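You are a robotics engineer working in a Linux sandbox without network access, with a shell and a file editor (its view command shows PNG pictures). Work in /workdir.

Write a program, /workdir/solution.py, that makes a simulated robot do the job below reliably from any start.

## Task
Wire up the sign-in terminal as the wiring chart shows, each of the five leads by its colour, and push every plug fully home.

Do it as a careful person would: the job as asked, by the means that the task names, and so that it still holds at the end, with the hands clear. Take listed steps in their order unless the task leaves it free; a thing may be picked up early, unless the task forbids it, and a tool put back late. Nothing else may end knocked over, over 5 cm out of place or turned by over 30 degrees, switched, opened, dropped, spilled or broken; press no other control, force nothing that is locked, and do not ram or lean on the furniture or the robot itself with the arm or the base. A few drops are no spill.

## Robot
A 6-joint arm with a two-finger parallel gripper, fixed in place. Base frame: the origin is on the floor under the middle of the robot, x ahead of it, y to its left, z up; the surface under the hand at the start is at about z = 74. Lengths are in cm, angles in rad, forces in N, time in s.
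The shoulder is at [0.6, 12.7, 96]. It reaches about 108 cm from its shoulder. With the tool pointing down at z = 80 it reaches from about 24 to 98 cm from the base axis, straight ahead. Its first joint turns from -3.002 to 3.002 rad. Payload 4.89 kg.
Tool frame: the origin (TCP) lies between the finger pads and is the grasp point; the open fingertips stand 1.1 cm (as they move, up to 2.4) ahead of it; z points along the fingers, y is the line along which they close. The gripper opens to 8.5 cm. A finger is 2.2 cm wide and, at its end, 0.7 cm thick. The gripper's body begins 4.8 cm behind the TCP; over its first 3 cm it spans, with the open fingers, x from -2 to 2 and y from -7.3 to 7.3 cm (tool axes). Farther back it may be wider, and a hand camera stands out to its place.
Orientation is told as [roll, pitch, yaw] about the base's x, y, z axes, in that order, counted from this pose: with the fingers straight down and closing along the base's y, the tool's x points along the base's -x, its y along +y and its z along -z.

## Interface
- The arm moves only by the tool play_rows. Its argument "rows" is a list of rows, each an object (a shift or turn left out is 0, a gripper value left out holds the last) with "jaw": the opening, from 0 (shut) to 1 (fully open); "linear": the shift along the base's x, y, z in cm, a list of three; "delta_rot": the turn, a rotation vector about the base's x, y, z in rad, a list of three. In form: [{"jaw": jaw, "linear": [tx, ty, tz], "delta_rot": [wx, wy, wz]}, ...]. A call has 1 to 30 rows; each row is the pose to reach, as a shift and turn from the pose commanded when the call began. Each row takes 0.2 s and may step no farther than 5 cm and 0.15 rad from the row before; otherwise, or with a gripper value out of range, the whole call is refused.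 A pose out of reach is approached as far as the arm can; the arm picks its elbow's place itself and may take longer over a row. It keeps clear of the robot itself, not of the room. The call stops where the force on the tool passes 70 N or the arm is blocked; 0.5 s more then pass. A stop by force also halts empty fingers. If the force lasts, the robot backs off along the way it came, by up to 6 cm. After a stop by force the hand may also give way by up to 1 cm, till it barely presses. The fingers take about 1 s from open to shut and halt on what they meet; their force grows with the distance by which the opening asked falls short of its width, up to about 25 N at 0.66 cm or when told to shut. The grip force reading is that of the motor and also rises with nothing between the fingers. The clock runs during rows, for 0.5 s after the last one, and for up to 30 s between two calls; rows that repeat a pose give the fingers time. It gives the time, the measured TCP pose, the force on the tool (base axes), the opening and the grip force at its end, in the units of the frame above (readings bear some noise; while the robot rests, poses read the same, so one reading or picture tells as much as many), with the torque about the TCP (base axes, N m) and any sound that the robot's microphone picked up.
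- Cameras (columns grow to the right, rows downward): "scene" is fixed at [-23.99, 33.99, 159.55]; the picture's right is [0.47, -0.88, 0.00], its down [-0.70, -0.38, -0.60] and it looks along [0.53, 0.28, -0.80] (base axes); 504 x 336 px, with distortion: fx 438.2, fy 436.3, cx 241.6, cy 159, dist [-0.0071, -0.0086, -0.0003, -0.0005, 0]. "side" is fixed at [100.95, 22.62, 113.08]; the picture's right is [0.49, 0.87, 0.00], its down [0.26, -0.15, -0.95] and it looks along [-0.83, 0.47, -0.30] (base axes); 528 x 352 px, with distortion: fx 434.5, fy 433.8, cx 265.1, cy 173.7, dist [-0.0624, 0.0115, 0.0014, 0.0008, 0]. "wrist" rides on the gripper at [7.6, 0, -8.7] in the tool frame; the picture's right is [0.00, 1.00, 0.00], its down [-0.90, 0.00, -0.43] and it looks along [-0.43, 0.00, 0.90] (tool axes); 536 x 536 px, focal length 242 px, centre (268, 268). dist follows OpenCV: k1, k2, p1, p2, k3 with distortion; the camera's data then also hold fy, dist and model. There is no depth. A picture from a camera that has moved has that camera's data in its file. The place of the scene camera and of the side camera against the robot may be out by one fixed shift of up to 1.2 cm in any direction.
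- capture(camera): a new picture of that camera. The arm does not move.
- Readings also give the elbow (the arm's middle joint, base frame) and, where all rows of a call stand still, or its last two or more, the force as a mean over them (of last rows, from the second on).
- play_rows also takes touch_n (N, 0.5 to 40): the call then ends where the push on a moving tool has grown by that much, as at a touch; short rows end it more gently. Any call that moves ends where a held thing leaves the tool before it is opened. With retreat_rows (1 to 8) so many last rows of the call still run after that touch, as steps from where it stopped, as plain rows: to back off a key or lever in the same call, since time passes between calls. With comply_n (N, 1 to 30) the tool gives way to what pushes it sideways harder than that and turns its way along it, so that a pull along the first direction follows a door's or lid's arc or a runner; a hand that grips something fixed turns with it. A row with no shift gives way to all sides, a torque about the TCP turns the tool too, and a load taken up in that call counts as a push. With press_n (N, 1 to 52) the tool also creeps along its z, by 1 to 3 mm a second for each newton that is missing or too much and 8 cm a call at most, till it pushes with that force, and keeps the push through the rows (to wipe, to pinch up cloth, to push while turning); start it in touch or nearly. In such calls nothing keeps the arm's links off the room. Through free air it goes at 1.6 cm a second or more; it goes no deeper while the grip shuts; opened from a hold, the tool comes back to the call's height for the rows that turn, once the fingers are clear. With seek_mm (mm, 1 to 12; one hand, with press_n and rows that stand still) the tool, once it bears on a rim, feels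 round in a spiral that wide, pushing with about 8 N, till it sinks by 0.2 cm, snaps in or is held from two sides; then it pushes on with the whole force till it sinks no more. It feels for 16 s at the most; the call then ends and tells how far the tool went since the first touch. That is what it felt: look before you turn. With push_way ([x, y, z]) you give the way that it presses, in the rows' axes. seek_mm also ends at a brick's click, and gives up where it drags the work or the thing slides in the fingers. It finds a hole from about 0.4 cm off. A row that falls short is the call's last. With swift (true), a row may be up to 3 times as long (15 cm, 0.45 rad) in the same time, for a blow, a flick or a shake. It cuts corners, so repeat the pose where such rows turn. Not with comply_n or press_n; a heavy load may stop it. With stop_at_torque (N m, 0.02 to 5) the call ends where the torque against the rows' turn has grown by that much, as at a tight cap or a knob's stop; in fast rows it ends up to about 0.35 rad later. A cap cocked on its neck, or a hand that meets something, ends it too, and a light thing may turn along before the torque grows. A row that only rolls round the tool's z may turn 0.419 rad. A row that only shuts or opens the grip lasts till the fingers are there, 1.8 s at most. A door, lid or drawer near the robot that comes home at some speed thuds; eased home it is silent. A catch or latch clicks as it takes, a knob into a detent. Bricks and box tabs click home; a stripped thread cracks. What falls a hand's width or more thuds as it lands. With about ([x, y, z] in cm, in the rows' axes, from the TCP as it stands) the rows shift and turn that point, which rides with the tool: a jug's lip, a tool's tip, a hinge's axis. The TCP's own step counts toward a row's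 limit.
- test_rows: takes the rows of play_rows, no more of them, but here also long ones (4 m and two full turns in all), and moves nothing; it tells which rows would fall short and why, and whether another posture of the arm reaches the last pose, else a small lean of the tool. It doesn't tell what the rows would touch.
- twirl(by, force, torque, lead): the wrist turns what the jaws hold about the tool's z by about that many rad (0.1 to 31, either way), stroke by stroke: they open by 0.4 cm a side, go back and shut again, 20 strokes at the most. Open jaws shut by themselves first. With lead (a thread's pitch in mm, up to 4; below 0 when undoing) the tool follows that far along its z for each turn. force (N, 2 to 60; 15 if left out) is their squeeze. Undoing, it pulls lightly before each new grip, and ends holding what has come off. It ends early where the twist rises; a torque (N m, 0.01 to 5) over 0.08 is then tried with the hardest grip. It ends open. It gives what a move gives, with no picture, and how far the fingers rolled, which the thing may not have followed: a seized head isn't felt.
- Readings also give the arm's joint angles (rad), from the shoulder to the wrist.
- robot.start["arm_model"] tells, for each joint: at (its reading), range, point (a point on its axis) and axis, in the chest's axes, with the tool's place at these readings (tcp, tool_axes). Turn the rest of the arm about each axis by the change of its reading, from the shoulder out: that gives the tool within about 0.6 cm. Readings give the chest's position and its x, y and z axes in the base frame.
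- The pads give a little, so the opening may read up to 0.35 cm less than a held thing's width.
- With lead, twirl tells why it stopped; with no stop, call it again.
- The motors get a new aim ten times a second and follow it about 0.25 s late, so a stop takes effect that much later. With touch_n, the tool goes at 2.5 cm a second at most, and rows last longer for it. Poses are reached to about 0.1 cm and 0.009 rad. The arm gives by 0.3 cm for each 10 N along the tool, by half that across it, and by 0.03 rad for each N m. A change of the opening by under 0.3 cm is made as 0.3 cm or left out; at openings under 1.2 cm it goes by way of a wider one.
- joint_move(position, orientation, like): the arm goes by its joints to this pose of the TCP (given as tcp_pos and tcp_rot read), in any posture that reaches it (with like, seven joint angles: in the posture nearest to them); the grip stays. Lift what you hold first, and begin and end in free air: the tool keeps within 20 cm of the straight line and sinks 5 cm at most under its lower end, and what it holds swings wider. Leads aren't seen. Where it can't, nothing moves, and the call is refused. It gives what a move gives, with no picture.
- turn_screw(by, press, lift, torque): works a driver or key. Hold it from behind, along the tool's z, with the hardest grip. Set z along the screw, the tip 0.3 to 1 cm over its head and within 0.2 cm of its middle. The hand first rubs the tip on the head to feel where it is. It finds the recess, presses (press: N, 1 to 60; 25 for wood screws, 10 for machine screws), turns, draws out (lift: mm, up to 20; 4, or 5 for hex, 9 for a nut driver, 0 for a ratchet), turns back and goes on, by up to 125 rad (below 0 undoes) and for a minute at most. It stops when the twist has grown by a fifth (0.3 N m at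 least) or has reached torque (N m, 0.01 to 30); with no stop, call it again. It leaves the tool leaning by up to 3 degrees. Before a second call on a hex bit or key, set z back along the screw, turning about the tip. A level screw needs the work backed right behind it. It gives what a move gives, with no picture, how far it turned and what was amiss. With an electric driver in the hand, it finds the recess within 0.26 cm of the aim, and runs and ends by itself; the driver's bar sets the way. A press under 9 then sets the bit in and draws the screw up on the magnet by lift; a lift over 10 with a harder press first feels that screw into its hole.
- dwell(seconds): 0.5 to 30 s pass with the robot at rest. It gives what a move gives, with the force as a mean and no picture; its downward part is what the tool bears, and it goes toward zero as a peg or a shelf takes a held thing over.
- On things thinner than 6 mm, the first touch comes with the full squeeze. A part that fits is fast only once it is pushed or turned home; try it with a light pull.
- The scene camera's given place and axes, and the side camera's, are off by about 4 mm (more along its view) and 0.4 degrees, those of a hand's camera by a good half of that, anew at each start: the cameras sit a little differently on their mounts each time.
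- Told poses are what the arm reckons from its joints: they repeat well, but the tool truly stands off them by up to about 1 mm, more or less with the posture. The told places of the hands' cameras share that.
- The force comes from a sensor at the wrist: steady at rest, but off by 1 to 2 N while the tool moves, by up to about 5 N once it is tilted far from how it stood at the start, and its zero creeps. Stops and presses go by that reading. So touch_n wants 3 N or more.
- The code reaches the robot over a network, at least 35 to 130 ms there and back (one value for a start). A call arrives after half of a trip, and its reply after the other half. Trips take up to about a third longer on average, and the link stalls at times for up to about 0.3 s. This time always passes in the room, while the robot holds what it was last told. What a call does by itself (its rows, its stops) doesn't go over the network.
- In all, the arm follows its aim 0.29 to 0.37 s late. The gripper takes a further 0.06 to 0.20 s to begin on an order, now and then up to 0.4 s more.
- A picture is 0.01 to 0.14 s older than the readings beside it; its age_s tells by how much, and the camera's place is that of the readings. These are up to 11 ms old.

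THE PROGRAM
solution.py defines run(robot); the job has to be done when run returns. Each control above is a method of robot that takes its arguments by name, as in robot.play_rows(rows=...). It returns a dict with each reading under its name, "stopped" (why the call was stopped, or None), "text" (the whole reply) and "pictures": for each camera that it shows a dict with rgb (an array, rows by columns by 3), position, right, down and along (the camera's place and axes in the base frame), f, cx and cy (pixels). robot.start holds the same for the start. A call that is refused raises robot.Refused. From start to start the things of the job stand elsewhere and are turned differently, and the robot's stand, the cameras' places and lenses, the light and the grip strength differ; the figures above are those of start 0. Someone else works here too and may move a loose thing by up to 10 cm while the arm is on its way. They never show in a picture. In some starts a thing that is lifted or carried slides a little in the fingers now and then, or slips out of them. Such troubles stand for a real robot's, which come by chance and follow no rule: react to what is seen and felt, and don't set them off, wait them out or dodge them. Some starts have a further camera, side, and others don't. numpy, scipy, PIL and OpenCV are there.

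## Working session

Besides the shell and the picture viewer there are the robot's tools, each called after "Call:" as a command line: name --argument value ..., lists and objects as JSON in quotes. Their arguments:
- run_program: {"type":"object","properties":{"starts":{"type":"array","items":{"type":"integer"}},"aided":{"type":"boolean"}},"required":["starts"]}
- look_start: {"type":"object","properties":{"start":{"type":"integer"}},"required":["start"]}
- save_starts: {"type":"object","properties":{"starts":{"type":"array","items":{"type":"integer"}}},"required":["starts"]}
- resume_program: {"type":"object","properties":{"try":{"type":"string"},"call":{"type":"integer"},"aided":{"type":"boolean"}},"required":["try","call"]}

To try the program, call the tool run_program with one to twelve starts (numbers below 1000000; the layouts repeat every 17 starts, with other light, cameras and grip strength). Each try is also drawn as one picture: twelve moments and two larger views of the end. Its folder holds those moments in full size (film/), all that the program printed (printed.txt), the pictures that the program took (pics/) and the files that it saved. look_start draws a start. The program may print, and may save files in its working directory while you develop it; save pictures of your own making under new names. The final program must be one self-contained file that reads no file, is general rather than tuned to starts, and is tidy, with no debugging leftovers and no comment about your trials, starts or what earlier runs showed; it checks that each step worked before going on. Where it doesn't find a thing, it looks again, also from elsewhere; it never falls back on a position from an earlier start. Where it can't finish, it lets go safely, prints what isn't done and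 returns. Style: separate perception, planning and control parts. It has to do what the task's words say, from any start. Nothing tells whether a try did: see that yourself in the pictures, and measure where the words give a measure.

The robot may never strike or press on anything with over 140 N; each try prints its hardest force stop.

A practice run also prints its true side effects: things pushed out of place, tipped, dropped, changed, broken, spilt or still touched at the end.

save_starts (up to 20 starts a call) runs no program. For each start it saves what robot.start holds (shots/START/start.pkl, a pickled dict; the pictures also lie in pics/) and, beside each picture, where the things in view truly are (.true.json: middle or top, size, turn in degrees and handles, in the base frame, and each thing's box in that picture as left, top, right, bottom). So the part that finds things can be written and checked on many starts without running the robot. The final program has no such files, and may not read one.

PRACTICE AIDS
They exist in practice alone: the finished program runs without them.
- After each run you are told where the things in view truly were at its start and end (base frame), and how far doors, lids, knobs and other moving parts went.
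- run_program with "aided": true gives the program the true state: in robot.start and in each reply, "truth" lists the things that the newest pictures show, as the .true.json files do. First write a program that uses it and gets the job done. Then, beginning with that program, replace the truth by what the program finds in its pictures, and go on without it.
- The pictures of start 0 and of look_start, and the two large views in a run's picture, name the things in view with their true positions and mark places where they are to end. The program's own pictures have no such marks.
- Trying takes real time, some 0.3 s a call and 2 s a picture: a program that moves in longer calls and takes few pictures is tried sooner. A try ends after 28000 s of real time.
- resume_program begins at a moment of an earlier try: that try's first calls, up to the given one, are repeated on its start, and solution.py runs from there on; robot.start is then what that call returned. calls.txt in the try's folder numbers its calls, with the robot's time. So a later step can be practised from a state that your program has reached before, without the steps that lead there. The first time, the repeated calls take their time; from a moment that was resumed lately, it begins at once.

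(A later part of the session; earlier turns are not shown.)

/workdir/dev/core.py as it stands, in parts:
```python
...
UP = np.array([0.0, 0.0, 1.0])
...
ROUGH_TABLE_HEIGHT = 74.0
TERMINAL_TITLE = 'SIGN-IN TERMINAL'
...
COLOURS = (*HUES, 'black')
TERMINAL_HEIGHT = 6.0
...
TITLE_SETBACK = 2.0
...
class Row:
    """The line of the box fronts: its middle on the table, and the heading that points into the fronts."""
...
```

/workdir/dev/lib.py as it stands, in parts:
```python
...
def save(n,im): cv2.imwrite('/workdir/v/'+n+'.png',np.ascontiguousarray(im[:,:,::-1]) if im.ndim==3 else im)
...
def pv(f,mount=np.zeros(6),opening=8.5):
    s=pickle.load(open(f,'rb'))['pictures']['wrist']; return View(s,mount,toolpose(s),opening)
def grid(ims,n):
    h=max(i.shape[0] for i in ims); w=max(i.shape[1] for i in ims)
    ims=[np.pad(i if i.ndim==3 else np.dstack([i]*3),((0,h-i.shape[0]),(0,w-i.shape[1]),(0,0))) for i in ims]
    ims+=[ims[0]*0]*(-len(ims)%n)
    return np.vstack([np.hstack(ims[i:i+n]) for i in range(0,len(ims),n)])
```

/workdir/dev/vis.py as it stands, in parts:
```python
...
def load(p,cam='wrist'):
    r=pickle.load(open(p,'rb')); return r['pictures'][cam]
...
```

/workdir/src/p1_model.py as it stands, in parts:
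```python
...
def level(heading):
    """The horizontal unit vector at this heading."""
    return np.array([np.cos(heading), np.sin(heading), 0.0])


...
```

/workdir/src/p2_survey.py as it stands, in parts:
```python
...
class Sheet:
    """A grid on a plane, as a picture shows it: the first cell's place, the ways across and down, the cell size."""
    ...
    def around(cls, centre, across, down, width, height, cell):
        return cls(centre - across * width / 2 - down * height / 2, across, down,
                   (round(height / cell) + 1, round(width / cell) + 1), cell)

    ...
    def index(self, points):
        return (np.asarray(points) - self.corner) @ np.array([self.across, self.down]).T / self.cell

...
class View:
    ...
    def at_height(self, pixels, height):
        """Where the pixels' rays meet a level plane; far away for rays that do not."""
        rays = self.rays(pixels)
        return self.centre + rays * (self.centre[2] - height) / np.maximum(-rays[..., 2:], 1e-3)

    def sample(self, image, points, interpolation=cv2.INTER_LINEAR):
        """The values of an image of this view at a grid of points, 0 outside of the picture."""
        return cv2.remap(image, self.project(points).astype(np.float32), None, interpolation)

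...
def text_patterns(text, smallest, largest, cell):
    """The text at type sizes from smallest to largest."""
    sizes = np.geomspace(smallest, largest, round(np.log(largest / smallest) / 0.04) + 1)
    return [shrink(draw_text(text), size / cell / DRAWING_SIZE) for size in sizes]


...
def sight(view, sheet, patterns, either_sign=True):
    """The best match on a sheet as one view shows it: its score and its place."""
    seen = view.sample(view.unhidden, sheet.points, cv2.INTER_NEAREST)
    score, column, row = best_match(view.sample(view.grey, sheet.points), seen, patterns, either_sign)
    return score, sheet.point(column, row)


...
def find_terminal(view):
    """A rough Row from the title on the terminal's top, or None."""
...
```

```bash
cd /workdir && cat src/p2_survey.py && cat dev/lib.py dev/base.py && cat solution.py | tail -80
```

```text
# ======================================================================================================================
# Perception: pictures and the hand camera's calibration
# ======================================================================================================================

@dataclass(frozen=True)
class Sheet:
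    """A grid on a plane, as a picture shows it: the first cell's place, the ways across and down, the cell size."""
    corner: np.ndarray
    across: np.ndarray
    down: np.ndarray
    shape: tuple
    cell: float

    @classmethod
    def around(cls, centre, across, down, width, height, cell):
        return cls(centre - across * width / 2 - down * height / 2, across, down,
                   (round(height / cell) + 1, round(width / cell) + 1), cell)

    def point(self, column, row):
        return self.corner + self.cell * (np.multiply.outer(column, self.across) + np.multiply.outer(row, self.down))

    def index(self, points):
        return (np.asarray(points) - self.corner) @ np.array([self.across, self.down]).T / self.cell

    @cached_property
    def points(self):
        return self.point(*np.meshgrid(np.arange(self.shape[1]), np.arange(self.shape[0])))


class View:
    """A picture with its pinhole camera. `mount` corrects the camera's told place and axes."""

    def __init__(self, shot, mount=np.zeros(6), tool=None, opening=FULL_OPENING):
        told = np.array([shot['right'], shot['down'], shot['along']]).T
        self.shot, self.tool, self.opening = shot, tool, opening
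        self.rgb = np.asarray(shot['rgb'])
        self.centre = shot['position'] + told @ mount[:3]
        self.axes = told @ Rotation.from_rotvec(mount[3:]).as_matrix()
        self.focal, self.middle = shot['f'], np.array([shot['cx'], shot['cy']]) - 0.5

    def remounted(self, mount):
        return View(self.shot, mount, self.tool, self.opening)

    def project(self, points):
        local = (np.asarray(points) - self.centre) @ self.axes
        return self.middle + self.focal * local[..., :2] / np.maximum(local[..., 2:], 0.3)

    def rays(self, pixels):
        slope = (np.asarray(pixels, float) - self.middle) / self.focal
        return unit(np.concatenate([slope, np.ones_like(slope[..., :1])], -1) @ self.axes.T)

    def at_height(self, pixels, height):
        """Where the pixels' rays meet a level plane; far away for rays that do not."""
        rays = self.rays(pixels)
        return self.centre + rays * (self.centre[2] - height) / np.maximum(-rays[..., 2:], 1e-3)

    def sample(self, image, points, interpolation=cv2.INTER_LINEAR):
        """The values of an image of this view at a grid of points, 0 outside of the picture."""
        return cv2.remap(image, self.project(points).astype(np.float32), None, interpolation)

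    def silhouette(self, parts, margin=0):
        """The mask of convex parts, each given by its corners."""
        mask = np.zeros(self.rgb.shape[:2], np.uint8)
        for corners in parts:
            cv2.fillConvexPoly(mask, cv2.convexHull(self.project(corners).round().astype(np.int32)), 1)
        return cv2.dilate(mask, np.ones((2 * margin + 1,) * 2, np.uint8)) > 0

    @cached_property
    def pixels(self):
        return np.stack(np.meshgrid(np.arange(self.rgb.shape[1]), np.arange(self.rgb.shape[0])), -1)

    @cached_property
    def grey(self):
        return self.rgb.astype(np.float32).mean(2)

    @cached_property
    def unhidden(self):
        """1 where the gripper is not in the way."""
        parts = [self.tool.to_base(part) for part in gripper_parts(self.opening)]
        return (~self.silhouette(parts, margin=5)).astype(np.uint8)

    @cached_property
    def features(self):
        large = cv2.resize(self.grey.astype(np.uint8), None, fx=2, fy=2, interpolation=cv2.INTER_CUBIC)
        mask = cv2.resize(self.unhidden, None, fx=2, fy=2, interpolation=cv2.INTER_NEAREST)
        points, descriptors = cv2.SIFT_create(1500, contrastThreshold=0.02).detectAndCompute(large, mask)
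        return np.array([point.pt for point in points]).reshape(-1, 2) / 2 - 0.375, descriptors


def match_features(first, second):
    """The pixels of the two views that show the same spots."""
    (points_a, descriptors_a), (points_b, descriptors_b) = first.features, second.features
    pairs = []
    if min(len(points_a), len(points_b)) >= 2:
        pairs = [(best.queryIdx, best.trainIdx) for best, other in
                 cv2.BFMatcher().knnMatch(descriptors_a, descriptors_b, k=2) if best.distance < 0.7 * other.distance]
    pairs = np.array(pairs, int).reshape(-1, 2)
    return points_a[pairs[:, 0]], points_b[pairs[:, 1]]


def epipolar_errors(first, second, pixels_a, pixels_b):
    rays_a, rays_b, base = first.rays(pixels_a), second.rays(pixels_b), second.centre - first.centre
    normal_a, normal_b = np.cross(base, rays_a), np.cross(base, rays_b)
    return first.focal * (normal_a * rays_b).sum(1) / np.sqrt((normal_a ** 2).sum(1) + (normal_b ** 2).sum(1))


def calibrate_mount(views):
    """The correction of the camera's mount that makes the views agree best, or None if they do not fix it."""
    matches = []
    for i, j in itertools.combinations(range(len(views)), 2):
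        if np.linalg.norm(views[i].centre - views[j].centre) > 3:
            pixels_a, pixels_b = match_features(views[i], views[j])
            plausible = np.abs(epipolar_errors(views[i], views[j], pixels_a, pixels_b)) < 8
            matches.append((i, j, pixels_a[plausible], pixels_b[plausible]))

    def errors(mount):
        cameras = [view.remounted(mount) for view in views]
        return np.concatenate([epipolar_errors(cameras[i], cameras[j], a, b) for i, j, a, b in matches])

    if sum(len(match[2]) for match in matches) < 300:
        return None
    rough = least_squares(errors, np.zeros(6), loss='soft_l1', x_scale='jac').x
    fit = least_squares(errors, rough, loss='cauchy', f_scale=0.3, x_scale='jac')
    return fit.x if np.median(np.abs(fit.fun)) < 0.5 and np.abs(fit.x[:3]).max() < 1.2 else None


def meeting_point(centres, rays, weights):
    """The point nearest to several rays."""
    across = (np.eye(3) - rays[:, :, None] * rays[:, None, :]) * np.asarray(weights)[:, None, None]
    return np.linalg.solve(across.sum(0), np.einsum('nij,nj->i', across, centres))


# ======================================================================================================================
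# Perception: lettering, ports and the wiring chart
# ======================================================================================================================

LETTER_WIDTHS = {' ': 0.278, 'I': 0.278, '-': 0.333, 'M': 0.833, 'W': 0.944, **dict.fromkeys('FLT', 0.611),
                 **dict.fromkeys('EPSVXY', 0.667), **dict.fromkeys('ABCDHKNRU', 0.722), **dict.fromkeys('GO', 0.778)}
DRAWING_SIZE = 60


@lru_cache(None)
def draw_text(text):
    """Centred lines of bold sans-serif capitals, white on black, with DRAWING_SIZE pixels to the em."""
    lines = text.split('\n')
    lengths = [sum(LETTER_WIDTHS[letter] for letter in line) for line in lines]
    width, height = max(lengths) + 0.5, 1.08 * len(lines) + 0.1
    canvas = np.zeros((round(height * DRAWING_SIZE), round(width * DRAWING_SIZE)), np.uint8)
    for number, (line, length) in enumerate(zip(lines, lengths)):
        left = (width - length) / 2
        for letter in line:
            glyph = cv2.putText(np.zeros((160, 160), np.uint8), letter, (10, 130), cv2.FONT_HERSHEY_SIMPLEX, 5, 1)
            strokes = np.argwhere(glyph).astype(float)
            if len(strokes):
                strokes = (strokes - (strokes.min(0) + strokes.max(0)) / 2) / np.maximum(np.ptp(strokes, axis=0), 1)
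                extent = (0.58, LETTER_WIDTHS[letter] - (0.15 if letter in 'ATVWXY' else 0.24))
                middle = (0.59 + 1.08 * number, left + LETTER_WIDTHS[letter] / 2)
                canvas[tuple(((strokes * extent + middle) * DRAWING_SIZE).round().astype(int).T)] = 1
            left += LETTER_WIDTHS[letter]
    return cv2.dilate(canvas, cv2.getStructuringElement(cv2.MORPH_ELLIPSE, (9, 9))).astype(np.float32)


def shrink(drawing, factor):
    small = cv2.resize(drawing, None, fx=factor, fy=factor, interpolation=cv2.INTER_AREA)
    return cv2.GaussianBlur(small, (0, 0), 0.8)


def text_patterns(text, smallest, largest, cell):
    """The text at type sizes from smallest to largest."""
    sizes = np.geomspace(smallest, largest, round(np.log(largest / smallest) / 0.04) + 1)
    return [shrink(draw_text(text), size / cell / DRAWING_SIZE) for size in sizes]


def socket_patterns(kind, cell):
    """A socket with its bright rim, as it looks on a light, a grey and a black front."""
    x, y = np.abs(np.meshgrid(np.arange(-25, 26) * cell, np.arange(-19, 20) * cell))
    half_width, half_height = np.array(kind.socket) / 2
    outside = np.hypot(x, y) - half_width if kind.is_round else np.maximum(x - half_width, y - half_height)
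    hole, with_rim = (np.clip(0.5 - (outside - rim) / cell, 0, 1) for rim in (0, 0.08))
    return [cv2.GaussianBlur((front * (1 - with_rim) + with_rim - hole).astype(np.float32), (0, 0), 0.06 / cell)
            for front in (1.2, 0.5, 0.1)]


def best_match(image, seen, patterns, either_sign=True):
    """The best correlation of a pattern with the seen part of an image, and the column and row of its middle."""
    best = (0.0, 0.0, 0.0)
    for pattern in patterns:
        if pattern.shape[0] + 2 > image.shape[0] or pattern.shape[1] + 2 > image.shape[1]:
            continue
        scores = cv2.matchTemplate(image, pattern, cv2.TM_CCOEFF_NORMED)
        whole = cv2.erode(seen, np.ones(pattern.shape, np.uint8), anchor=(0, 0))[:scores.shape[0], :scores.shape[1]]
        scores = (np.abs(scores) if either_sign else scores) * whole
        row, column = np.add(np.unravel_index(scores[1:-1, 1:-1].argmax(), scores[1:-1, 1:-1].shape), 1)
        if scores[row, column] > best[0]:
            offsets = [np.clip((after - before) / (2 * max(2 * peak - before - after, 1e-6)), -0.5, 0.5)
                       for before, peak, after in (scores[row, column - 1:column + 2], scores[row - 1:row + 2, column])]
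            best = (scores[row, column], column + offsets[0] + (pattern.shape[1] - 1) / 2,
                    row + offsets[1] + (pattern.shape[0] - 1) / 2)
    return best


def sight(view, sheet, patterns, either_sign=True):
    """The best match on a sheet as one view shows it: its score and its place."""
    seen = view.sample(view.unhidden, sheet.points, cv2.INTER_NEAREST)
    score, column, row = best_match(view.sample(view.grey, sheet.points), seen, patterns, either_sign)
    return score, sheet.point(column, row)


def locate(views, sheet, patterns, slack, either_sign=True, least_score=0.45):
    """Triangulate a pattern that lies parallel to a sheet and near it. Gives its place (or None) and its score."""
    sightings = [(view.centre, *sight(view, sheet, patterns, either_sign)) for view in views]
    sightings = [sighting for sighting in sightings if sighting[1] > least_score]
    if len(sightings) < 2:
        return None, 0.0
    centres, scores, places = (np.array(column) for column in zip(*sightings))
    rays, weights = unit(places - centres), scores ** 4 / ((places - centres) ** 2).sum(1)
    best = np.zeros(len(rays), bool)
    for pair in map(list, itertools.combinations(range(len(rays)), 2)):
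        if rays[pair[0]] @ rays[pair[1]] < 0.985:
            point = meeting_point(centres[pair], rays[pair], weights[pair])
            agree = np.linalg.norm(np.cross(rays, point - centres), axis=1) < slack
            near = abs((point - sheet.corner) @ np.cross(sheet.across, sheet.down)) < 10 * slack
            if near and agree[pair].all() and weights[agree].sum() > weights[best].sum():
                best = agree
    if not best.any():
        return None, 0.0
    return meeting_point(centres[best], rays[best], weights[best]), np.sort(scores[best])[-2:].mean()


def colour_classes(rgb, least_saturation):
    """For each pixel of a white-balanced image, 1 + the index in COLOURS of its hue; 0 where it is not colourful."""
    hue, saturation, value = cv2.split(cv2.cvtColor(rgb.astype(np.float32), cv2.COLOR_RGB2HSV))
    classes = np.zeros(hue.shape, np.uint8)
    colourful = (saturation > least_saturation) & (saturation * value > 0.07)
    for number, centre in enumerate(HUES.values(), 1):
        classes[colourful & (np.abs((hue - centre + 180) % 360 - 180) < (24 if centre < 90 else 36))] = number
    return classes


def colourful_spot(view):
    """Roughly where a fixed camera sees the leads on the table, or None."""
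    classes = colour_classes(view.rgb / np.median(view.rgb, axis=(0, 1)), 0.4)
    spots = [np.median(view.at_height(view.pixels[classes == number], ROUGH_TABLE_HEIGHT), axis=0)
             for number in range(1, len(HUES) + 1) if (classes == number).sum() > 20]
    return np.median(spots, axis=0) if spots else None


def find_terminal(view):
    """A rough Row from the title on the terminal's top, or None."""
    top = ROUGH_TABLE_HEIGHT + TERMINAL_HEIGHT

    def search(centre, headings, width, height, cell):
        patterns = text_patterns(TERMINAL_TITLE, 2.13, 2.13, cell)
        return max(((*sight(view, Sheet.around(centre, level(heading - np.pi / 2), -level(heading), width, height, cell),
                            patterns, either_sign=False), heading) for heading in headings), key=lambda hit: hit[0])

    middle = view.at_height(view.middle * [1, 0.7], top)
    _, place, heading = search(middle, np.radians(np.arange(-180, 180, 3)), 110, 110, 0.35)
    score, place, heading = search(place, heading + np.radians(np.arange(-4, 4.1, 0.5)), 25, 7, 0.15)
    if score < 0.6:
        return None
    return Row(place - TITLE_SETBACK * level(heading) - TERMINAL_HEIGHT * UP, heading)


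def find_socket(views, row, guess):
    """The place and kind of the socket near a guess, or (None, None)."""
    views = sorted(views, key=lambda view: np.linalg.norm(view.centre - guess))[:4]
    sheet = Sheet.around(guess, row.right, -UP, 3.6, 2.8, 0.04)
    finds = [(*locate(views, sheet, socket_patterns(kind, sheet.cell), 0.12, either_sign=False), kind) for kind in KINDS]
    place, _, kind = max(finds, key=lambda find: find[1])
    return (None, None) if place is None else (place, kind)


def find_ports(views, row, wiring):
    """The exact Row and the two ports of each chart line. Gives the names that were not found as well."""
    ports, missing = [], []
    front = Sheet.around(row.point(0, 0, LABEL_HEIGHT), row.right, -UP, 2 * TERMINAL_HALF_WIDTH + 3, 4, 0.07)
    tops = Sheet.around(row.point(0, 4, TERMINAL_HEIGHT), row.right, -row.inward, 110, 13, 0.1)
    labels = {label: locate(views, front, text_patterns(label, 0.85, 1.2, front.cell), 0.2)[0] for label, _, _ in wiring}
    found = [place for place in labels.values() if place is not None]
    if len(found) < 2:
        return row, ports, list(labels)
    _, depth, height = np.median(row.coordinates(found), axis=0)
    row = Row(row.point(0, depth, height - LABEL_HEIGHT), row.heading)
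    for label, colour, device in wiring:
        lettering = text_patterns(device.replace(' ', '\n'), 0.8, 2.3, tops.cell)
        device_top = locate([view for view in views if view.centre[2] > row.table + 18], tops, lettering, 0.3)[0]
        for name, mark in ((label, labels[label]), (device, device_top)):
            if mark is not None:
                right, _, height = row.coordinates(mark)
                place, kind = find_socket(views, row, row.point(right, 0, PORT_HEIGHT))
            if mark is None or place is None:
                missing.append(name)
            else:
                ports.append(Port(name, place, kind, max(height, TERMINAL_HEIGHT), colour))
    if len(ports) > 2:
        right, depth, height = row.coordinates([port.position for port in ports]).T
        slope, offset = np.polyfit(right, depth, 1)
        row = Row(row.point(0, offset, np.median(height) - PORT_HEIGHT), row.heading + np.arctan(slope))
    return row, ports, missing


def find_chart(views, row):
    """A sheet on the upright board behind the terminal, or None."""
    points = []
    for first, second in itertools.combinations(views, 2):
        pixels_a, pixels_b = match_features(first, second)
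        good = np.abs(epipolar_errors(first, second, pixels_a, pixels_b)) < 0.8
        points += [meeting_point(np.array([first.centre, second.centre]), np.array(rays), (1, 1))
                   for rays in zip(first.rays(pixels_a[good]), second.rays(pixels_b[good])) if rays[0] @ rays[1] < 0.995]
    points = np.array(points).reshape(-1, 3)
    right, depth, height = row.coordinates(points).T
    points = points[(np.abs(right) < 50) & (depth > 0) & (depth < 45) & (height > 8.5) & (height < 40)]
    if len(points) < 20:
        return None
    corners = points[np.random.default_rng(0).integers(len(points), size=(3, 200))]
    normals = np.cross(corners[1] - corners[0], corners[2] - corners[0])
    on_board = max((np.abs((points - corner) @ unit(normal)) < 0.4 for corner, normal in zip(corners[0], normals)
                    if np.linalg.norm(normal) > 1), key=np.sum)
    middle = points[on_board].mean(0)
    normal = np.linalg.svd(points[on_board] - middle, full_matrices=False)[2][2]
    normal *= np.sign(normal @ row.inward)
    across = unit(np.cross(normal, UP))
    return Sheet.around(middle, across, np.cross(normal, across), 60, 36, 0.12)


def read_chart(view, sheet):
    """The chart's lines as (terminal label, colour, device name), or None if this view does not show them clearly."""
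    rgb = view.sample(view.rgb, sheet.points).astype(np.float32)
    seen = view.sample(view.unhidden, sheet.points, cv2.INTER_NEAREST)
    rgb /= np.maximum(np.median(rgb[rgb.shape[0] // 3:-rgb.shape[0] // 3, rgb.shape[1] // 3:-rgb.shape[1] // 3],
                                axis=(0, 1)), 1)
    classes = colour_classes(rgb, 0.35)
    paper = cv2.morphologyEx(rgb.max(2), cv2.MORPH_CLOSE, np.ones((round(1.5 / sheet.cell), 1), np.uint8))
    classes[(classes == 0) & (rgb.max(2) < 0.5 * paper)] = len(COLOURS)
    bars = []
    for number in range(1, len(COLOURS) + 1):
        long_runs = cv2.morphologyEx((classes == number) * seen, cv2.MORPH_OPEN,
                                     np.ones((1, round(5 / sheet.cell)), np.uint8))
        _, _, boxes, middles = cv2.connectedComponentsWithStats(long_runs)
        if len(boxes) < 2:
            return None
        largest = 1 + boxes[1:, cv2.CC_STAT_AREA].argmax()
        bars.append((boxes[largest, 0], boxes[largest, 0] + boxes[largest, 2], middles[largest, 1]))

    def read_column(words, ends, side, width):
        boxes = [Sheet.around(sheet.point(end, bar[2]) + side * width / 2 * sheet.across, sheet.across, sheet.down,
                              width + 2, 4.2, sheet.cell) for end, bar in zip(ends, bars)]
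        scores = np.array([[sight(view, box, text_patterns(word, 1.4, 2.6, sheet.cell))[0] for word in words]
                           for box in boxes])
        rows, chosen = linear_sum_assignment(-scores)
        return [words[index] for index in chosen] if scores[rows, chosen].min() > 0.55 else None

    labels = read_column(TERMINAL_LABELS, [bar[0] for bar in bars], -1, 11)
    devices = read_column(DEVICE_NAMES, [bar[1] for bar in bars], 1, 15)
    return list(zip(labels, COLOURS, devices)) if labels and devices else None

import glob, os
_src=''.join(open(f).read() for f in sorted(glob.glob('/workdir/src/p*.py')))
open('/workdir/dev/core.py','w').write(_src)
from core import *
import core, pickle, json, sys, time
np.set_printoptions(precision=2,suppress=True,linewidth=170)
def save(n,im): cv2.imwrite('/workdir/v/'+n+'.png',np.ascontiguousarray(im[:,:,::-1]) if im.ndim==3 else im)
def toolpose(shot):
    M=np.array([shot['right'],shot['down'],shot['along']]).T
    N=np.array([[0,1,0],[-.9026,0,-.4305],[-.4305,0,.9026]]).T
    R=M@N.T; h,p,r=Rotation.from_matrix(R@TOOL_DOWN).as_euler('ZYX')
    return Pose(shot['position']-R@np.array([7.56,0,-8.7]),h,-p,r)
def pv(f,mount=np.zeros(6),opening=8.5):
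    s=pickle.load(open(f,'rb'))['pictures']['wrist']; return View(s,mount,toolpose(s),opening)
def grid(ims,n):
    h=max(i.shape[0] for i in ims); w=max(i.shape[1] for i in ims)
    ims=[np.pad(i if i.ndim==3 else np.dstack([i]*3),((0,h-i.shape[0]),(0,w-i.shape[1]),(0,0))) for i in ims]
    ims+=[ims[0]*0]*(-len(ims)%n)
    return np.vstack([np.hstack(ims[i:i+n]) for i in range(0,len(ims),n)])
import numpy as np, cv2, pickle, time
from scipy.spatial.transform import Rotation as Rot
R0=np.diag([-1.,1.,-1.])
def rpy2R(r): return Rot.from_euler('xyz',r).as_matrix()@R0
def R2rpy(R): return Rot.from_matrix(R@R0.T).as_euler('xyz')
def toolR(heading,lean=0.):
    # heading: direction (rad) in which the camera looks; lean>0: fingers point forward
    return Rot.from_euler('z',heading).as_matrix()@Rot.from_euler('y',-lean).as_matrix()@R0
class Arm:
    def __init__(s,robot):
        s.r=robot; s.last=robot.start
        s.p=np.array(robot.start['tcp_pos'],float); s.R=rpy2R(robot.start['tcp_rot']); s.n=0
    def meas(s): return np.array(s.last['tcp_pos'],float), rpy2R(s.last['tcp_rot'])
    def move(s,p,R=None,jaw=None,step=4.,rstep=.13,hold=0,**kw):
        p=np.array(p,float); R=s.R if R is None else R
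        d=p-s.p; w=Rot.from_matrix(R@s.R.T).as_rotvec()
        n=max(1,int(np.ceil(max(np.linalg.norm(d)/step,np.linalg.norm(w)/rstep))))
        assert n+hold<=30
        rows=[dict(linear=list(d*k/n),delta_rot=list(w*k/n)) for k in list(range(1,n+1))+[n]*hold]
        if jaw is not None:
            for r in rows: r['jaw']=jaw
        s.last=s.r.play_rows(rows=rows,**kw)
        s.p,s.R=p,R
        pm,Rm=s.meas()
        log('move',p.round(2),'err',(pm-p).round(2),Rot.from_matrix(Rm@R.T).as_rotvec().round(4),'F',s.last['wrist_force'],'w',s.last['gripper_width'],s.last['finger_force'],s.last['stopped'],'pics',list(s.last.get('pictures',{})))
        if s.last['stopped']: log(s.last['text']); s.p,s.R=pm,Rm
        return s.last
    def snap(s,name,cam='wrist'):
        r=s.r.capture(camera=cam)
        pickle.dump(r,open(name+'.pkl','wb'))
        return r
def log(*a):
    with open('log.txt','a') as f: print(*a,file=f)
import numpy as np, cv2, pickle, time
from scipy.spatial.transform import Rotation as Rot
R0=np.diag([-1.,1.,-1.])
def rpy2R(r): return Rot.from_euler('xyz',r).as_matrix()@R0
def R2rpy(R): return Rot.from_matrix(R@R0.T).as_euler('xyz')
def toolR(heading,lean=0.):
    # heading: direction (rad) in which the camera looks; lean>0: fingers point forward
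    return Rot.from_euler('z',heading).as_matrix()@Rot.from_euler('y',-lean).as_matrix()@R0
class Arm:
    def __init__(s,robot):
        s.r=robot; s.last=robot.start
        s.p=np.array(robot.start['tcp_pos'],float); s.R=rpy2R(robot.start['tcp_rot']); s.n=0
    def meas(s): return np.array(s.last['tcp_pos'],float), rpy2R(s.last['tcp_rot'])
    def move(s,p,R=None,jaw=None,step=4.,rstep=.13,hold=0,**kw):
        p=np.array(p,float); R=s.R if R is None else R
        d=p-s.p; w=Rot.from_matrix(R@s.R.T).as_rotvec()
        n=max(1,int(np.ceil(max(np.linalg.norm(d)/step,np.linalg.norm(w)/rstep))))
        assert n+hold<=30
        rows=[dict(linear=list(d*k/n),delta_rot=list(w*k/n)) for k in list(range(1,n+1))+[n]*hold]
        if jaw is not None:
            for r in rows: r['jaw']=jaw
        s.last=s.r.play_rows(rows=rows,**kw)
        s.p,s.R=p,R
        pm,Rm=s.meas()
        log('move',p.round(2),'err',(pm-p).round(2),Rot.from_matrix(Rm@R.T).as_rotvec().round(4),'F',s.last['wrist_force'],'w',s.last['gripper_width'],s.last['finger_force'],s.last['stopped'],'pics',list(s.last.get('pictures',{})))
        if s.last['stopped']: log(s.last['text']); s.p,s.R=pm,Rm
        return s.last
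    def snap(s,name,cam='wrist'):
        r=s.r.capture(camera=cam)
        pickle.dump(r,open(name+'.pkl','wb'))
        return r
def log(*a):
    with open('log.txt','a') as f: print(*a,file=f)
TIP={'red':.9,'blue':.9,'green':1.4,'yellow':1.3,'black':1.0}
def truth(a,col):
    r=a.r.capture(camera='scene')
    return [t for t in r['truth'] if t['name']==col+' plug']
def one(a,col,side,port,lam,tag):
    H=np.pi/2
    t=sorted(truth(a,col),key=lambda t:t['centre'][0])[side]; log(tag,t)
    h=np.radians(t['yaw']+90); h=(h+1)%(2*np.pi)-1; d=np.array([np.cos(h),np.sin(h),0])
    tip=np.array(t['centre'])+d*t['size'][2]/2
    R=toolR(h,lam)
    g=tip-d*(TIP[col]+1.6); g[2]=74.12+1.1*np.sin(lam)
    p=g-R[:,2]*2.42
    a.move([a.p[0],a.p[1]-4,88]); a.move(p+[0,0,6],R,jaw=.38,hold=2); a.snap(tag+'_pre')
    a.move(p,R,step=1.5,hold=1); a.move(p,R,jaw=0,hold=2); a.snap(tag+'_grip')
    pm,Rm=a.meas(); tl=R.T@(tip-pm); log('tip in tool',tl)
    a.move(p+[0,0,7],R,step=2,hold=1); a.snap(tag+'_lift')
    R=toolR(H,lam); q=np.array(port)-R@(tl*[1,0,1])
    a.move(q+[0,-3,4],R,step=2.5,rstep=.1); a.move(q+[0,-1,0],R,step=2,hold=2); r=a.snap(tag+'_front'); log([t for t in r['truth'] if t['name']==col+' plug'])
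    r=a.move(q+[0,TIP[col]+.4,0],R,step=.2,touch_n=4); log(r['text']); log('depth',a.meas()[0]-q); a.snap(tag+'_touch')
    r=a.r.play_rows(rows=[{}]*5,press_n=26,seek_mm=4,push_way=[0,1,0]); a.last=r; a.p,a.R=a.meas(); log(r['text']); log('depth',a.meas()[0]-q); r=a.snap(tag+'_seek'); log([t for t in r['truth'] if t['name']==col+' plug'])
    a.move(a.p,jaw=.35,hold=2); a.move(a.p+[0,-1,5],hold=2); r=a.snap(tag+'_done'); log([t for t in r['truth'] if t['name']==col+' plug'])
def run(robot):
    a=Arm(robot)
    one(a,'red',0,[6.5,77.05,76.97],.35,'r0')
    one(a,'red',1,[21.25,77.05,76.97],.35,'r1')
    one(a,'yellow',1,[52.8,77.05,76.97],.35,'y1')
    one(a,'yellow',0,[30.85,77.05,76.97],.35,'y0')
    a.move([26,66,100],toolR(np.pi/2,0),jaw=1,hold=2); a.snap('end')
```

View /workdir/start0/pics/000_scene.png

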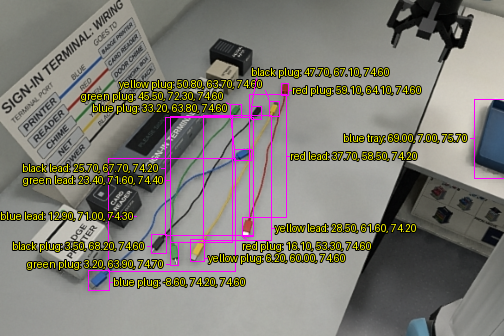

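```bash
cd /workdir && cat > dev/t1.py <<'E'
from lib import *
ims=[]
for s in (0,5,7,12,13,16):
    d=f'/workdir/runs/{"004" if s<9 else "005"}_start{s}'
    v=pv(d+'/over.pkl'); ims.append(v.rgb[:400])
    print(s,v.tool.position,v.tool.heading,v.tool.lean)
save('a',grid(ims,3))
E
cd dev && python t1.py
```

```text
0 [ 25.62  71.12 111.98] 1.5714220162518808 -0.0029065180749472397
5 [ 39.2   59.32 111.99] 1.5685959428920058 -0.00013384645611091983
7 [ 40.96  66.1  111.99] 1.5680172456861183 -0.0029563994125652027
12 [ 34.12  69.75 112.  ] 1.5728289116449372 -0.0017882847169006233
13 [ 38.97  61.64 112.03] 1.569799779693676 0.0006716315782662186
16 [ 39.44  69.3  112.  ] 1.5729677035734906 -0.005098550308145322
```

View /workdir/v/a.png

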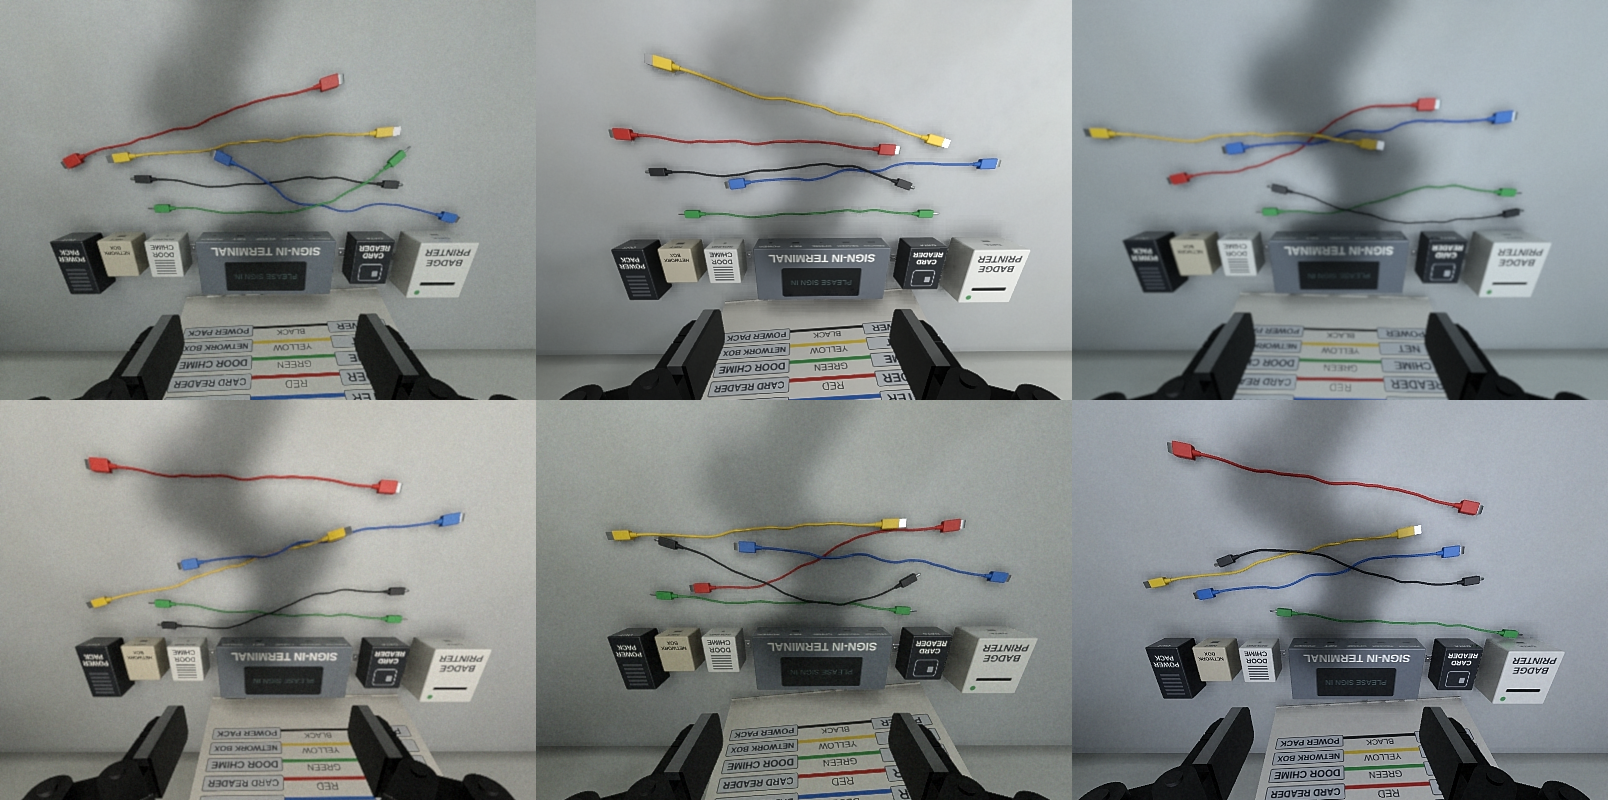

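```bash
cd /workdir && cat > dev/t1.py <<'E'
from lib import *
ims=[]
top=80
for s in range(17):
    d=f'/workdir/runs/{"004" if s<9 else "005"}_start{s}'
    view=pv(d+'/over.pkl')
    def search(centre, headings, width, height, cell, sizes=(2.13,2.13)):
        patterns = text_patterns(TERMINAL_TITLE, *sizes, cell)
        return sorted(((*sight(view, Sheet.around(centre, level(heading - np.pi / 2), -level(heading), width, height, cell),
                            patterns, either_sign=False), heading) for heading in headings), key=lambda hit: -hit[0])
    middle = view.at_height(view.middle * [1, 0.7], top)
    t=time.time()
    hits=search(middle, np.radians(np.arange(-180, 180, 3)), 110, 110, 0.35)
    good=[h for h in hits if abs(h[2]-np.pi/2)<.1][0]
    bad=[h for h in hits if abs(h[2]-np.pi/2)>.1][0]
    fine=search(good[1], good[2] + np.radians(np.arange(-4, 4.1, 0.5)), 25, 7, 0.15)[0]
    fine2=search(good[1], good[2] + np.radians(np.arange(-4, 4.1, 0.5)), 25, 7, 0.15,(1.95,2.3))[0]
    print(s,'good %.2f bad %.2f'%(good[0],bad[0]),bad[1],round(np.degrees(bad[2])),'fine %.2f %.2f'%(fine[0],fine2[0]),fine[1],np.degrees(fine[2]).round(1),round(time.time()-t,1))
    if s in (0,5,7,12):
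        sh=Sheet.around(fine[1],level(0),-level(np.pi/2),22,4,.03)
        ims+=[view.sample(view.rgb,sh.points)]
        p=text_patterns(TERMINAL_TITLE,2.13,2.13,.03)[0]; c=np.zeros(sh.shape,np.uint8); y0=(c.shape[0]-p.shape[0])//2;x0=(c.shape[1]-p.shape[1])//2; c[y0:y0+p.shape[0],x0:x0+p.shape[1]]=p*255; ims+=[c]
save('a',grid(ims,1))
E
cd dev && python t1.py
```

```text
0 good 0.63 bad 0.55 [ 15.93 119.58  80.  ] -87 fine 0.81 0.77 [26.02 79.58 80.  ] 90.5 2.5
1 good 0.67 bad 0.53 [ 39.89 109.87  80.  ] -90 fine 0.83 0.84 [30.96 69.07 80.  ] 90.0 2.0
2 good 0.73 bad 0.57 [ 40.8 109.9  80. ] -90 fine 0.81 0.83 [35.91 68.74 80.  ] 89.5 2.1
3 good 0.64 bad 0.54 [ 27.59 111.73  80.  ] -90 fine 0.73 0.76 [36.13 69.02 80.  ] 90.5 2.0
4 good 0.65 bad 0.53 [42.9  83.05 80.  ] -90 fine 0.84 0.83 [40.95 73.75 80.  ] 90.0 2.1
5 good 0.54 bad 0.55 [ 53.02 106.82  80.  ] -84 fine 0.79 0.78 [35.91 69.23 80.  ] 90.5 2.0
6 good 0.77 bad 0.54 [ 33.49 108.15  80.  ] -87 fine 0.88 0.87 [36.1  68.87 80.  ] 90.0 2.1
7 good 0.57 bad 0.58 [22.01 69.86 80.  ] -87 fine 0.66 0.65 [41.11 74.41 80.  ] 90.0 1.4
8 good 0.67 bad 0.58 [27.68 82.68 80.  ] -87 fine 0.85 0.85 [30.73 69.04 80.  ] 90.0 1.8
9 good 0.70 bad 0.55 [ 55.07 108.5   80.  ] -87 fine 0.83 0.85 [46.04 69.02 80.  ] 90.0 2.0
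10 good 0.63 bad 0.54 [51.72 99.13 80.  ] -15 fine 0.80 0.82 [35.73 78.96 80.  ] 90.0 1.9
11 good 0.68 bad 0.59 [ 50.33 107.59  80.  ] -90 fine 0.87 0.86 [35.91 68.8  80.  ] 90.0 2.3
12 good 0.54 bad 0.64 [ 43.6  115.77  80.  ] -90 fine 0.53 0.63 [ 43.79 115.81  80.  ] 90.5 1.8
13 good 0.55 bad 0.57 [ 52.13 108.15  80.  ] 96 fine 0.74 0.75 [35.78 69.3  80.  ] 90.0 1.3
14 good 0.56 bad 0.53 [ 40.64 108.77  80.  ] 96 fine 0.74 0.74 [45.68 69.   80.  ] 90.0 1.7
15 good 0.69 bad 0.61 [38.45 68.65 80.  ] -90 fine 0.82 0.82 [41.16 68.71 80.  ] 90.0 1.8
16 good 0.49 bad 0.50 [ 28.31 113.68  80.  ] -84 fine 0.34 0.39 [24.1  71.47 80.  ] 87.0 1.8
```

```bash
cd /workdir && python - <<'E'
import re
s=open('src/p2_survey.py').read()
a=s.index('def find_terminal'); b=s.index('def find_socket')
s=s[:a]+'''def find_terminal(view):
    """A rough Row from the title on the terminal's top, or None."""
    def search(centre, headings, width, height, cell):
        patterns = text_patterns(TERMINAL_TITLE, 2.13, 2.13, cell)
        sheets = [Sheet.around(centre, level(heading - np.pi / 2), -level(heading), width, height, cell)
                  for heading in headings]
        return sorted(((*sight(view, sheet, patterns, either_sign=False), heading)
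                       for sheet, heading in zip(sheets, headings)), key=lambda hit: -hit[0])

    middle = view.at_height(view.middle * [1, 0.7], ROUGH_TABLE_HEIGHT + TERMINAL_HEIGHT)
    rough = search(middle, np.radians(np.arange(-180, 180, 2)), 100, 100, 0.22)[:8]
    score, place, heading = max((search(place, heading + np.radians(np.arange(-3, 3.1, 0.5)), 25, 7, 0.15)[0]
                                 for _, place, heading in rough), key=lambda hit: hit[0])
    if score < 0.58:
        return None
    return Row(place - TITLE_SETBACK * level(heading) - TERMINAL_HEIGHT * UP, heading)


'''+s[b:]
open('src/p2_survey.py','w').write(s)
E
cat > dev/t1.py <<'E'
from lib import *
for s in range(17):
    d=f'/workdir/runs/{"004" if s<9 else "005"}_start{s}'
    t=time.time()
    r=[find_terminal(pv(d+f)) for f in ('/over.pkl','/over2.pkl')]
    print(s,[(x.origin,np.degrees(x.heading).round(1)) if x else None for x in r],round(time.time()-t,1))
E
cd dev && python t1.py
```

```text
0 [(array([26.05, 77.58, 74.  ]), np.float64(90.5)), (array([26.02, 77.76, 74.  ]), np.float64(90.5))] 12.8
1 [(array([30.97, 67.06, 74.  ]), np.float64(90.0)), (array([30.96, 67.03, 74.  ]), np.float64(90.0))] 11.8
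2 [(array([35.89, 66.74, 74.  ]), np.float64(89.5)), (array([35.98, 66.57, 74.  ]), np.float64(89.5))] 11.7
3 [(array([36.14, 67.02, 74.  ]), np.float64(90.5)), (array([36.09, 67.01, 74.  ]), np.float64(90.5))] 11.1
4 [(array([40.95, 71.75, 74.  ]), np.float64(90.0)), (array([40.9 , 71.62, 74.  ]), np.float64(90.0))] 10.9
5 [(array([35.91, 67.22, 74.  ]), np.float64(90.0)), (array([35.8 , 67.18, 74.  ]), np.float64(90.5))] 11.1
6 [(array([36.1 , 66.87, 74.  ]), np.float64(90.0)), (array([36.1 , 66.79, 74.  ]), np.float64(90.0))] 11.2
7 [(array([41.11, 72.42, 74.  ]), np.float64(90.0)), (array([41.08, 72.56, 74.  ]), np.float64(90.0))] 9.6
8 [(array([30.74, 67.04, 74.  ]), np.float64(90.0)), (array([30.74, 66.98, 74.  ]), np.float64(90.0))] 8.7
9 [(array([46.04, 67.02, 74.  ]), np.float64(90.0)), (array([46.04, 67.02, 74.  ]), np.float64(90.0))] 8.6
10 [(array([35.73, 76.96, 74.  ]), np.float64(90.0)), (array([35.75, 76.93, 74.  ]), np.float64(90.0))] 9.9
11 [(array([35.91, 66.8 , 74.  ]), np.float64(90.0)), (array([35.88, 66.84, 74.  ]), np.float64(90.5))] 10.2
12 [(array([31.1 , 77.26, 74.  ]), np.float64(90.0)), (array([31.04, 77.3 , 74.  ]), np.float64(90.0))] 8.4
13 [(array([35.77, 67.31, 74.  ]), np.float64(90.0)), (array([35.75, 67.45, 74.  ]), np.float64(90.5))] 8.1
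14 [(array([45.67, 67.01, 74.  ]), np.float64(90.0)), (array([45.66, 66.98, 74.  ]), np.float64(89.5))] 8.9
15 [(array([41.15, 66.71, 74.  ]), np.float64(90.0)), (array([41.15, 66.6 , 74.  ]), np.float64(90.0))] 7.8
16 [(array([36.31, 77.02, 74.  ]), np.float64(90.0)), (array([36.28, 76.99, 74.  ]), np.float64(90.0))] 8.9
```

```bash
cd /workdir && cat > dev/t2.py <<'E'
from lib import *
face=dict(zip(range(17),[77,67,67,67,72,67,67,72,67,67,77,67,77,67,67,67,77]))
cx=dict(zip(range(17),[26,31,36,36,41,36,36,41,31,46,36,36,31,36,46,41,36]))
for s in range(17):
    d=f'/workdir/runs/{"004" if s<9 else "005"}_start{s}'
    T=pickle.load(open(d+'/over.pkl','rb'))['truth']
    out=[]
    for c in COLOURS:
        ps=sorted([t for t in T if t['name']==c+' plug'],key=lambda t:t['centre'][0])
        out.append(c[:3]+' '+' '.join('(%3.0f,%5.1f,%3.0f%s)'%(t['centre'][0]-cx[s],t['centre'][1]-face[s],(t['yaw']+90+90)%360-90,'^' if t['centre'][2]>74.68 else ' ') for t in ps))
    print('%2d'%s,'|'.join(out))
print(T[0], [t for t in T if 'lead' in t['name']][0])
E
cd dev && python t2.py; cat ../runs/007_start0/log.txt | cut -c1-200 | head -40
```

```text
 0 red (-10,-23.7,194 ) ( 33,-12.9, 21 )|yel (-20,-17.0,184 ) ( 25,-13.3,  7 )|gre (-23,-13.1,222^) ( 20, -4.7,  1 )|blu (-35, -2.8,167 ) (  7,-13.2,-25 )|bla (-22, -8.8,177 ) ( 22, -9.9, -1 )
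 1 red (-24,-23.0,182 ) ( 20,-21.5,  2 )|yel (-17,-15.6,162^) ( 27,-16.4,  3 )|gre (-16, -2.9,170 ) ( 28,-10.3, -9 )|blu (-30,-23.1,193 ) ( 12,-11.7,  3 )|bla (-36, -6.0,177 ) (  8, -8.0, -3 )
 2 red (-29,-20.1,179 ) ( 15,-21.4,  0 )|yel (-18,-15.7,181 ) ( 26,-15.2,  4 )|gre (-16, -3.8,179 ) ( 29, -5.8, -1 )|blu (-25,-24.2,181 ) ( 18,-15.9,  2^)|bla (-28, -8.0,182 ) ( 16, -3.8,  5 )
 3 red (-31,-20.1,178 ) ( 13,-21.9, -2 )|yel (-14,-17.3,177 ) ( 29, -6.1, 13 )|gre (-26, -5.3,180 ) ( 19, -5.3,  0 )|blu (-28,-13.4,185 ) ( 17,-13.6,  0 )|bla (-35, -5.2,173 ) (  9, -7.4,  4 )
 4 red (-16,-23.7,176 ) ( 27,-20.2,  4 )|yel (-19,-17.6,175 ) ( 24,-27.5, -4 )|gre (-34, -7.2,158 ) (  8, -1.1, 18 )|blu (-39,-12.4,180 ) (  5,-12.9, -1 )|bla (-15, -3.8,174 ) ( 29, -5.3, -2 )
 5 red (-11,-15.9,177 ) ( 33,-18.5, -3 )|yel (-19,-17.2,166 ) ( 24,-27.8,-14 )|gre (-20, -4.9,180 ) ( 25, -5.1,  0 )|blu (-29,-13.6,181 ) ( 15,-10.5,  6 )|bla (-15,-10.2,162^) ( 29,-12.6,  0 )
 6 red (-23,-17.8,162 ) ( 20,-26.7,-12 )|yel (-16,-16.3,171 ) ( 29,-17.3,  0 )|gre (-22, -6.2,188 ) ( 23, -3.5, -1 )|blu (-36,-14.2,184 ) (  8,-11.1,  4 )|bla (-32, -2.0,178 ) ( 11, -8.3,-24 )
 7 red (-14,-20.8,181 ) ( 28, -9.8, 11 )|yel ( -5,-15.2,174^) ( 39,-16.8, -2 )|gre (-31, -7.3,177 ) ( 13, -3.9,  1 )|blu (-26,-19.1,186 ) ( 18,-14.6,  7 )|bla (-33, -3.5,192 ) ( 11, -7.9,-13 )
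 8 red (-18,-18.8,201 ) ( 25,-21.1,  0 )|yel (-26,-25.0,189 ) ( 18,-18.2,  3 )|gre (-33, -7.2,181 ) ( 12, -6.6,  1 )|blu (-31,-10.9,177 ) ( 13,-12.9, -2 )|bla (-22, -2.8,177 ) ( 22, -5.1, -3 )
 9 red (-32,-17.1,173 ) ( 12,-22.3, -7 )|yel (-11,-16.9,177 ) ( 33,-19.1, -3 )|gre (-28, -6.1,166^) ( 16, -2.9,  3 )|blu (-36, -5.4,171 ) (  8,-12.1, -9 )|bla (-20, -2.4,166 ) ( 23,-10.5, -9 )
10 red (-22,-31.4,195 ) ( 21,-20.1, 15 )|yel (-12,-17.0,184 ) ( 32,-14.3,  5 )|gre (-26, -4.0,177 ) ( 19, -6.0, -3 )|blu (-27, -7.6,164 ) ( 17,-13.1, -5 )|bla (-17, -8.2,179 ) ( 28, -9.2, -1 )
11 red (-18,-21.6,206 ) ( 25,-23.2, 12 )|yel (-18,-26.5,190 ) ( 26,-17.7, 19 )|gre (-32, -8.2,185 ) ( 12, -4.7,  3 )|blu (-26,-17.7,184 ) ( 18,-14.4,  4 )|bla (-18, -2.6,177 ) ( 26, -5.1, -4 )
12 red (-16,-24.7,177 ) ( 28,-27.4, -4 )|yel ( -9,-18.1,197^) ( 35, -7.0, 14 )|gre (-22, -3.7,178 ) ( 23, -6.7, -3 )|blu (-27,-20.3,189 ) ( 17,-13.6,  9 )|bla (-21, -8.9,182 ) ( 22, -2.5, -4 )
13 red (-21,-17.1,186 ) ( 22, -7.5,  1 )|yel (-11,-17.4,182 ) ( 34,-16.0,  2 )|gre (-16, -3.3,176 ) ( 29, -6.2, -4 )|blu (-31, -9.1,174 ) ( 13,-14.1, -3 )|bla (-15, -8.6,210 ) ( 26,-14.8,-16 )
14 red (-10,-22.5,192 ) ( 33,-14.6,  0 )|yel (-11,-17.7,185 ) ( 33,-21.5, -5 )|gre (-20, -3.9,177 ) ( 24, -5.9, -3 )|blu (-34, -5.7,173 ) ( 10,-10.9, -5 )|bla (-21,-11.5,178 ) ( 23,-13.1, -3 )
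15 red (-13, -6.8,183 ) ( 32, -9.7, -2 )|yel ( -9,-15.6,177 ) ( 36,-18.2, -3 )|gre (-24, -5.6,183 ) ( 21, -6.2, -1 )|blu (-36,-18.5,189 ) (  8,-11.3,  9 )|bla (-31, -9.4,182 ) ( 13, -7.7, -7 )
16 red (-18,-22.1,171 ) ( 26,-29.0, -9 )|yel ( -8,-18.6,191 ) ( 36,-10.5, 11 )|gre (-31, -1.1,175 ) ( 14, -5.2, -5 )|blu (-16,-15.7,187 ) ( 28, -8.6, 10 )|bla (-20,-11.0,189 ) ( 23,-14.2, 18 )
{'name': 'blue lead', 'centre': [41.9, 64.8, 74.2], 'corners': [[22.2, 61.6, 74.6], [61.6, 68.1, 74.6], [61.6, 68.1, 74.6], [22.2, 61.6, 74.6]], 'top_z': 74.6} {'name': 'blue lead', 'centre': [41.9, 64.8, 74.2], 'corners': [[22.2, 61.6, 74.6], [61.6, 68.1, 74.6], [61.6, 68.1, 74.6], [22.2, 61.6, 74.6]], 'top_z': 74.6}
r0 {'name': 'red plug', 'centre': [16.1, 53.3, 74.6], 'size': [1.7, 1.2, 4.7], 'yaw': 104.0, 'tilt': 90, 'foot_top_z': [74.0, 75.2]}
move [53.93 30.98 88.  ] err [ 0.   -0.03  0.  ] [ 0.002  0.002 -0.   ] F [0.1, 0.0, 0.7] w 8.51 0.0 None pics []
move [17.05 53.54 82.77] err [ 8.75 -5.34  1.26] [0.123  0.0141 0.6786] F [0.0, -0.4, 0.8] w 3.19 0.1 None pics []
move [17.05 53.54 76.77] err [ 8.78 -5.34  1.22] [0.1234 0.0168 0.6779] F [-0.9, -0.4, 0.6] w 3.19 0.0 None pics []
move [17.05 53.54 76.77] err [ 8.78 -5.34  1.23] [0.1234 0.0168 0.6779] F [-1.0, -0.3, 0.8] w 0.0 20.2 None pics []
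tip in tool [-8.75127028 -7.30240825  6.81389964]
move [17.05 53.54 83.77] err [ 8.76 -5.37  1.26] [0.1234 0.0168 0.6779] F [-0.9, 0.1, 0.5] w 0.0 20.1 None pics []
move [ 6.5  63.49 84.37] err [ 19.31 -15.32   0.65] [ 0.115 -0.112  2.49 ] F [-1.0, 0.1, 0.6] w 0.0 20.7 None pics []
move [ 6.5  65.49 80.37] err [ 19.5  -15.5    0.71] [ 0.1338 -0.1223  2.499 ] F [-0.4, -0.8, 0.9] w 0.0 20.5 None pics []
[{'name': 'red plug', 'centre': [16.1, 53.3, 74.6], 'size': [1.7, 1.2, 4.7], 'yaw': 104.0, 'tilt': 90, 'foot_top_z': [74.0, 75.2]}, {'name': 'red plug', 'centre': [59.1, 64.1, 74.6], 'size': [1.7, 1.2
move [ 6.5  67.79 80.37] err [ 19.51 -17.58   0.67] [ 0.1338 -0.1223  2.499 ] F [-0.8, -0.7, 0.8] w 0.0 19.7 None pics []
time_s: 15.7
tcp_pos: [26.01, 50.21, 81.04]
tcp_rot: [-0.131, -0.291, -2.167]
wrist_force: [-0.8, -0.7, 0.8]
ft_torque: [0.09, -0.16, -0.01]
gripper_width: 0.0
finger_force: 19.7
joint angles: [0.892, 0.496, 0.0, 1.813, 2.009, 1.464, 3.061]
elbow: [18.19, 16.22, 133.39]
out of reach, approached as far as the arm can: row 2 (row 2: joint 6 at its end (1 is at the shoulder); short by 0.4 cm and 0.017 rad)
joints allow a turn about the tool's z of: [0.0, -6.109]
chest position: [-0.01, -0.01, 96.0]
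chest axes: [[1.0, 0.0, 0.0], [0.0, 1.0, 0.0], [0.0, 0.0, 1.0]]
depth [ 19.51       -16.28282425   0.67      ]
time_s: 28.5
tcp_pos: [26.12, 51.52, 81.07]
tcp_rot: [-0.143, -0.294, -2.155]
wrist_force: [-0.4, -0.1, 0.3]
mean force: [-0.59, -0.19, 0.46]
ft_torque: [0.01, -0.09, -0.01]
gripper_width: 0.0
finger_force: 20.2
joint angles: [0.901, 0.52, 0.0, 1.772, 1.986, 1.454, 3.06]
elbow: [18.6, 17.0, 132.9]
out of reach, approached as far as the arm can: row 5 (row 5: joint 6 at its end (1 is at the shoulder); short by 0.0 cm and 0.0 rad)
joints allow a turn about the tool's z of: [0.0, -6.109]
chest position: [-0.01, -0.01, 96.0]
chest axes: [[1.0, 0.0, 0.0], [0.0, 1.0, 0.0], [0.0, 0.0, 1.0]]
depth [ 19.62       -14.97282425   0.7       ]
```

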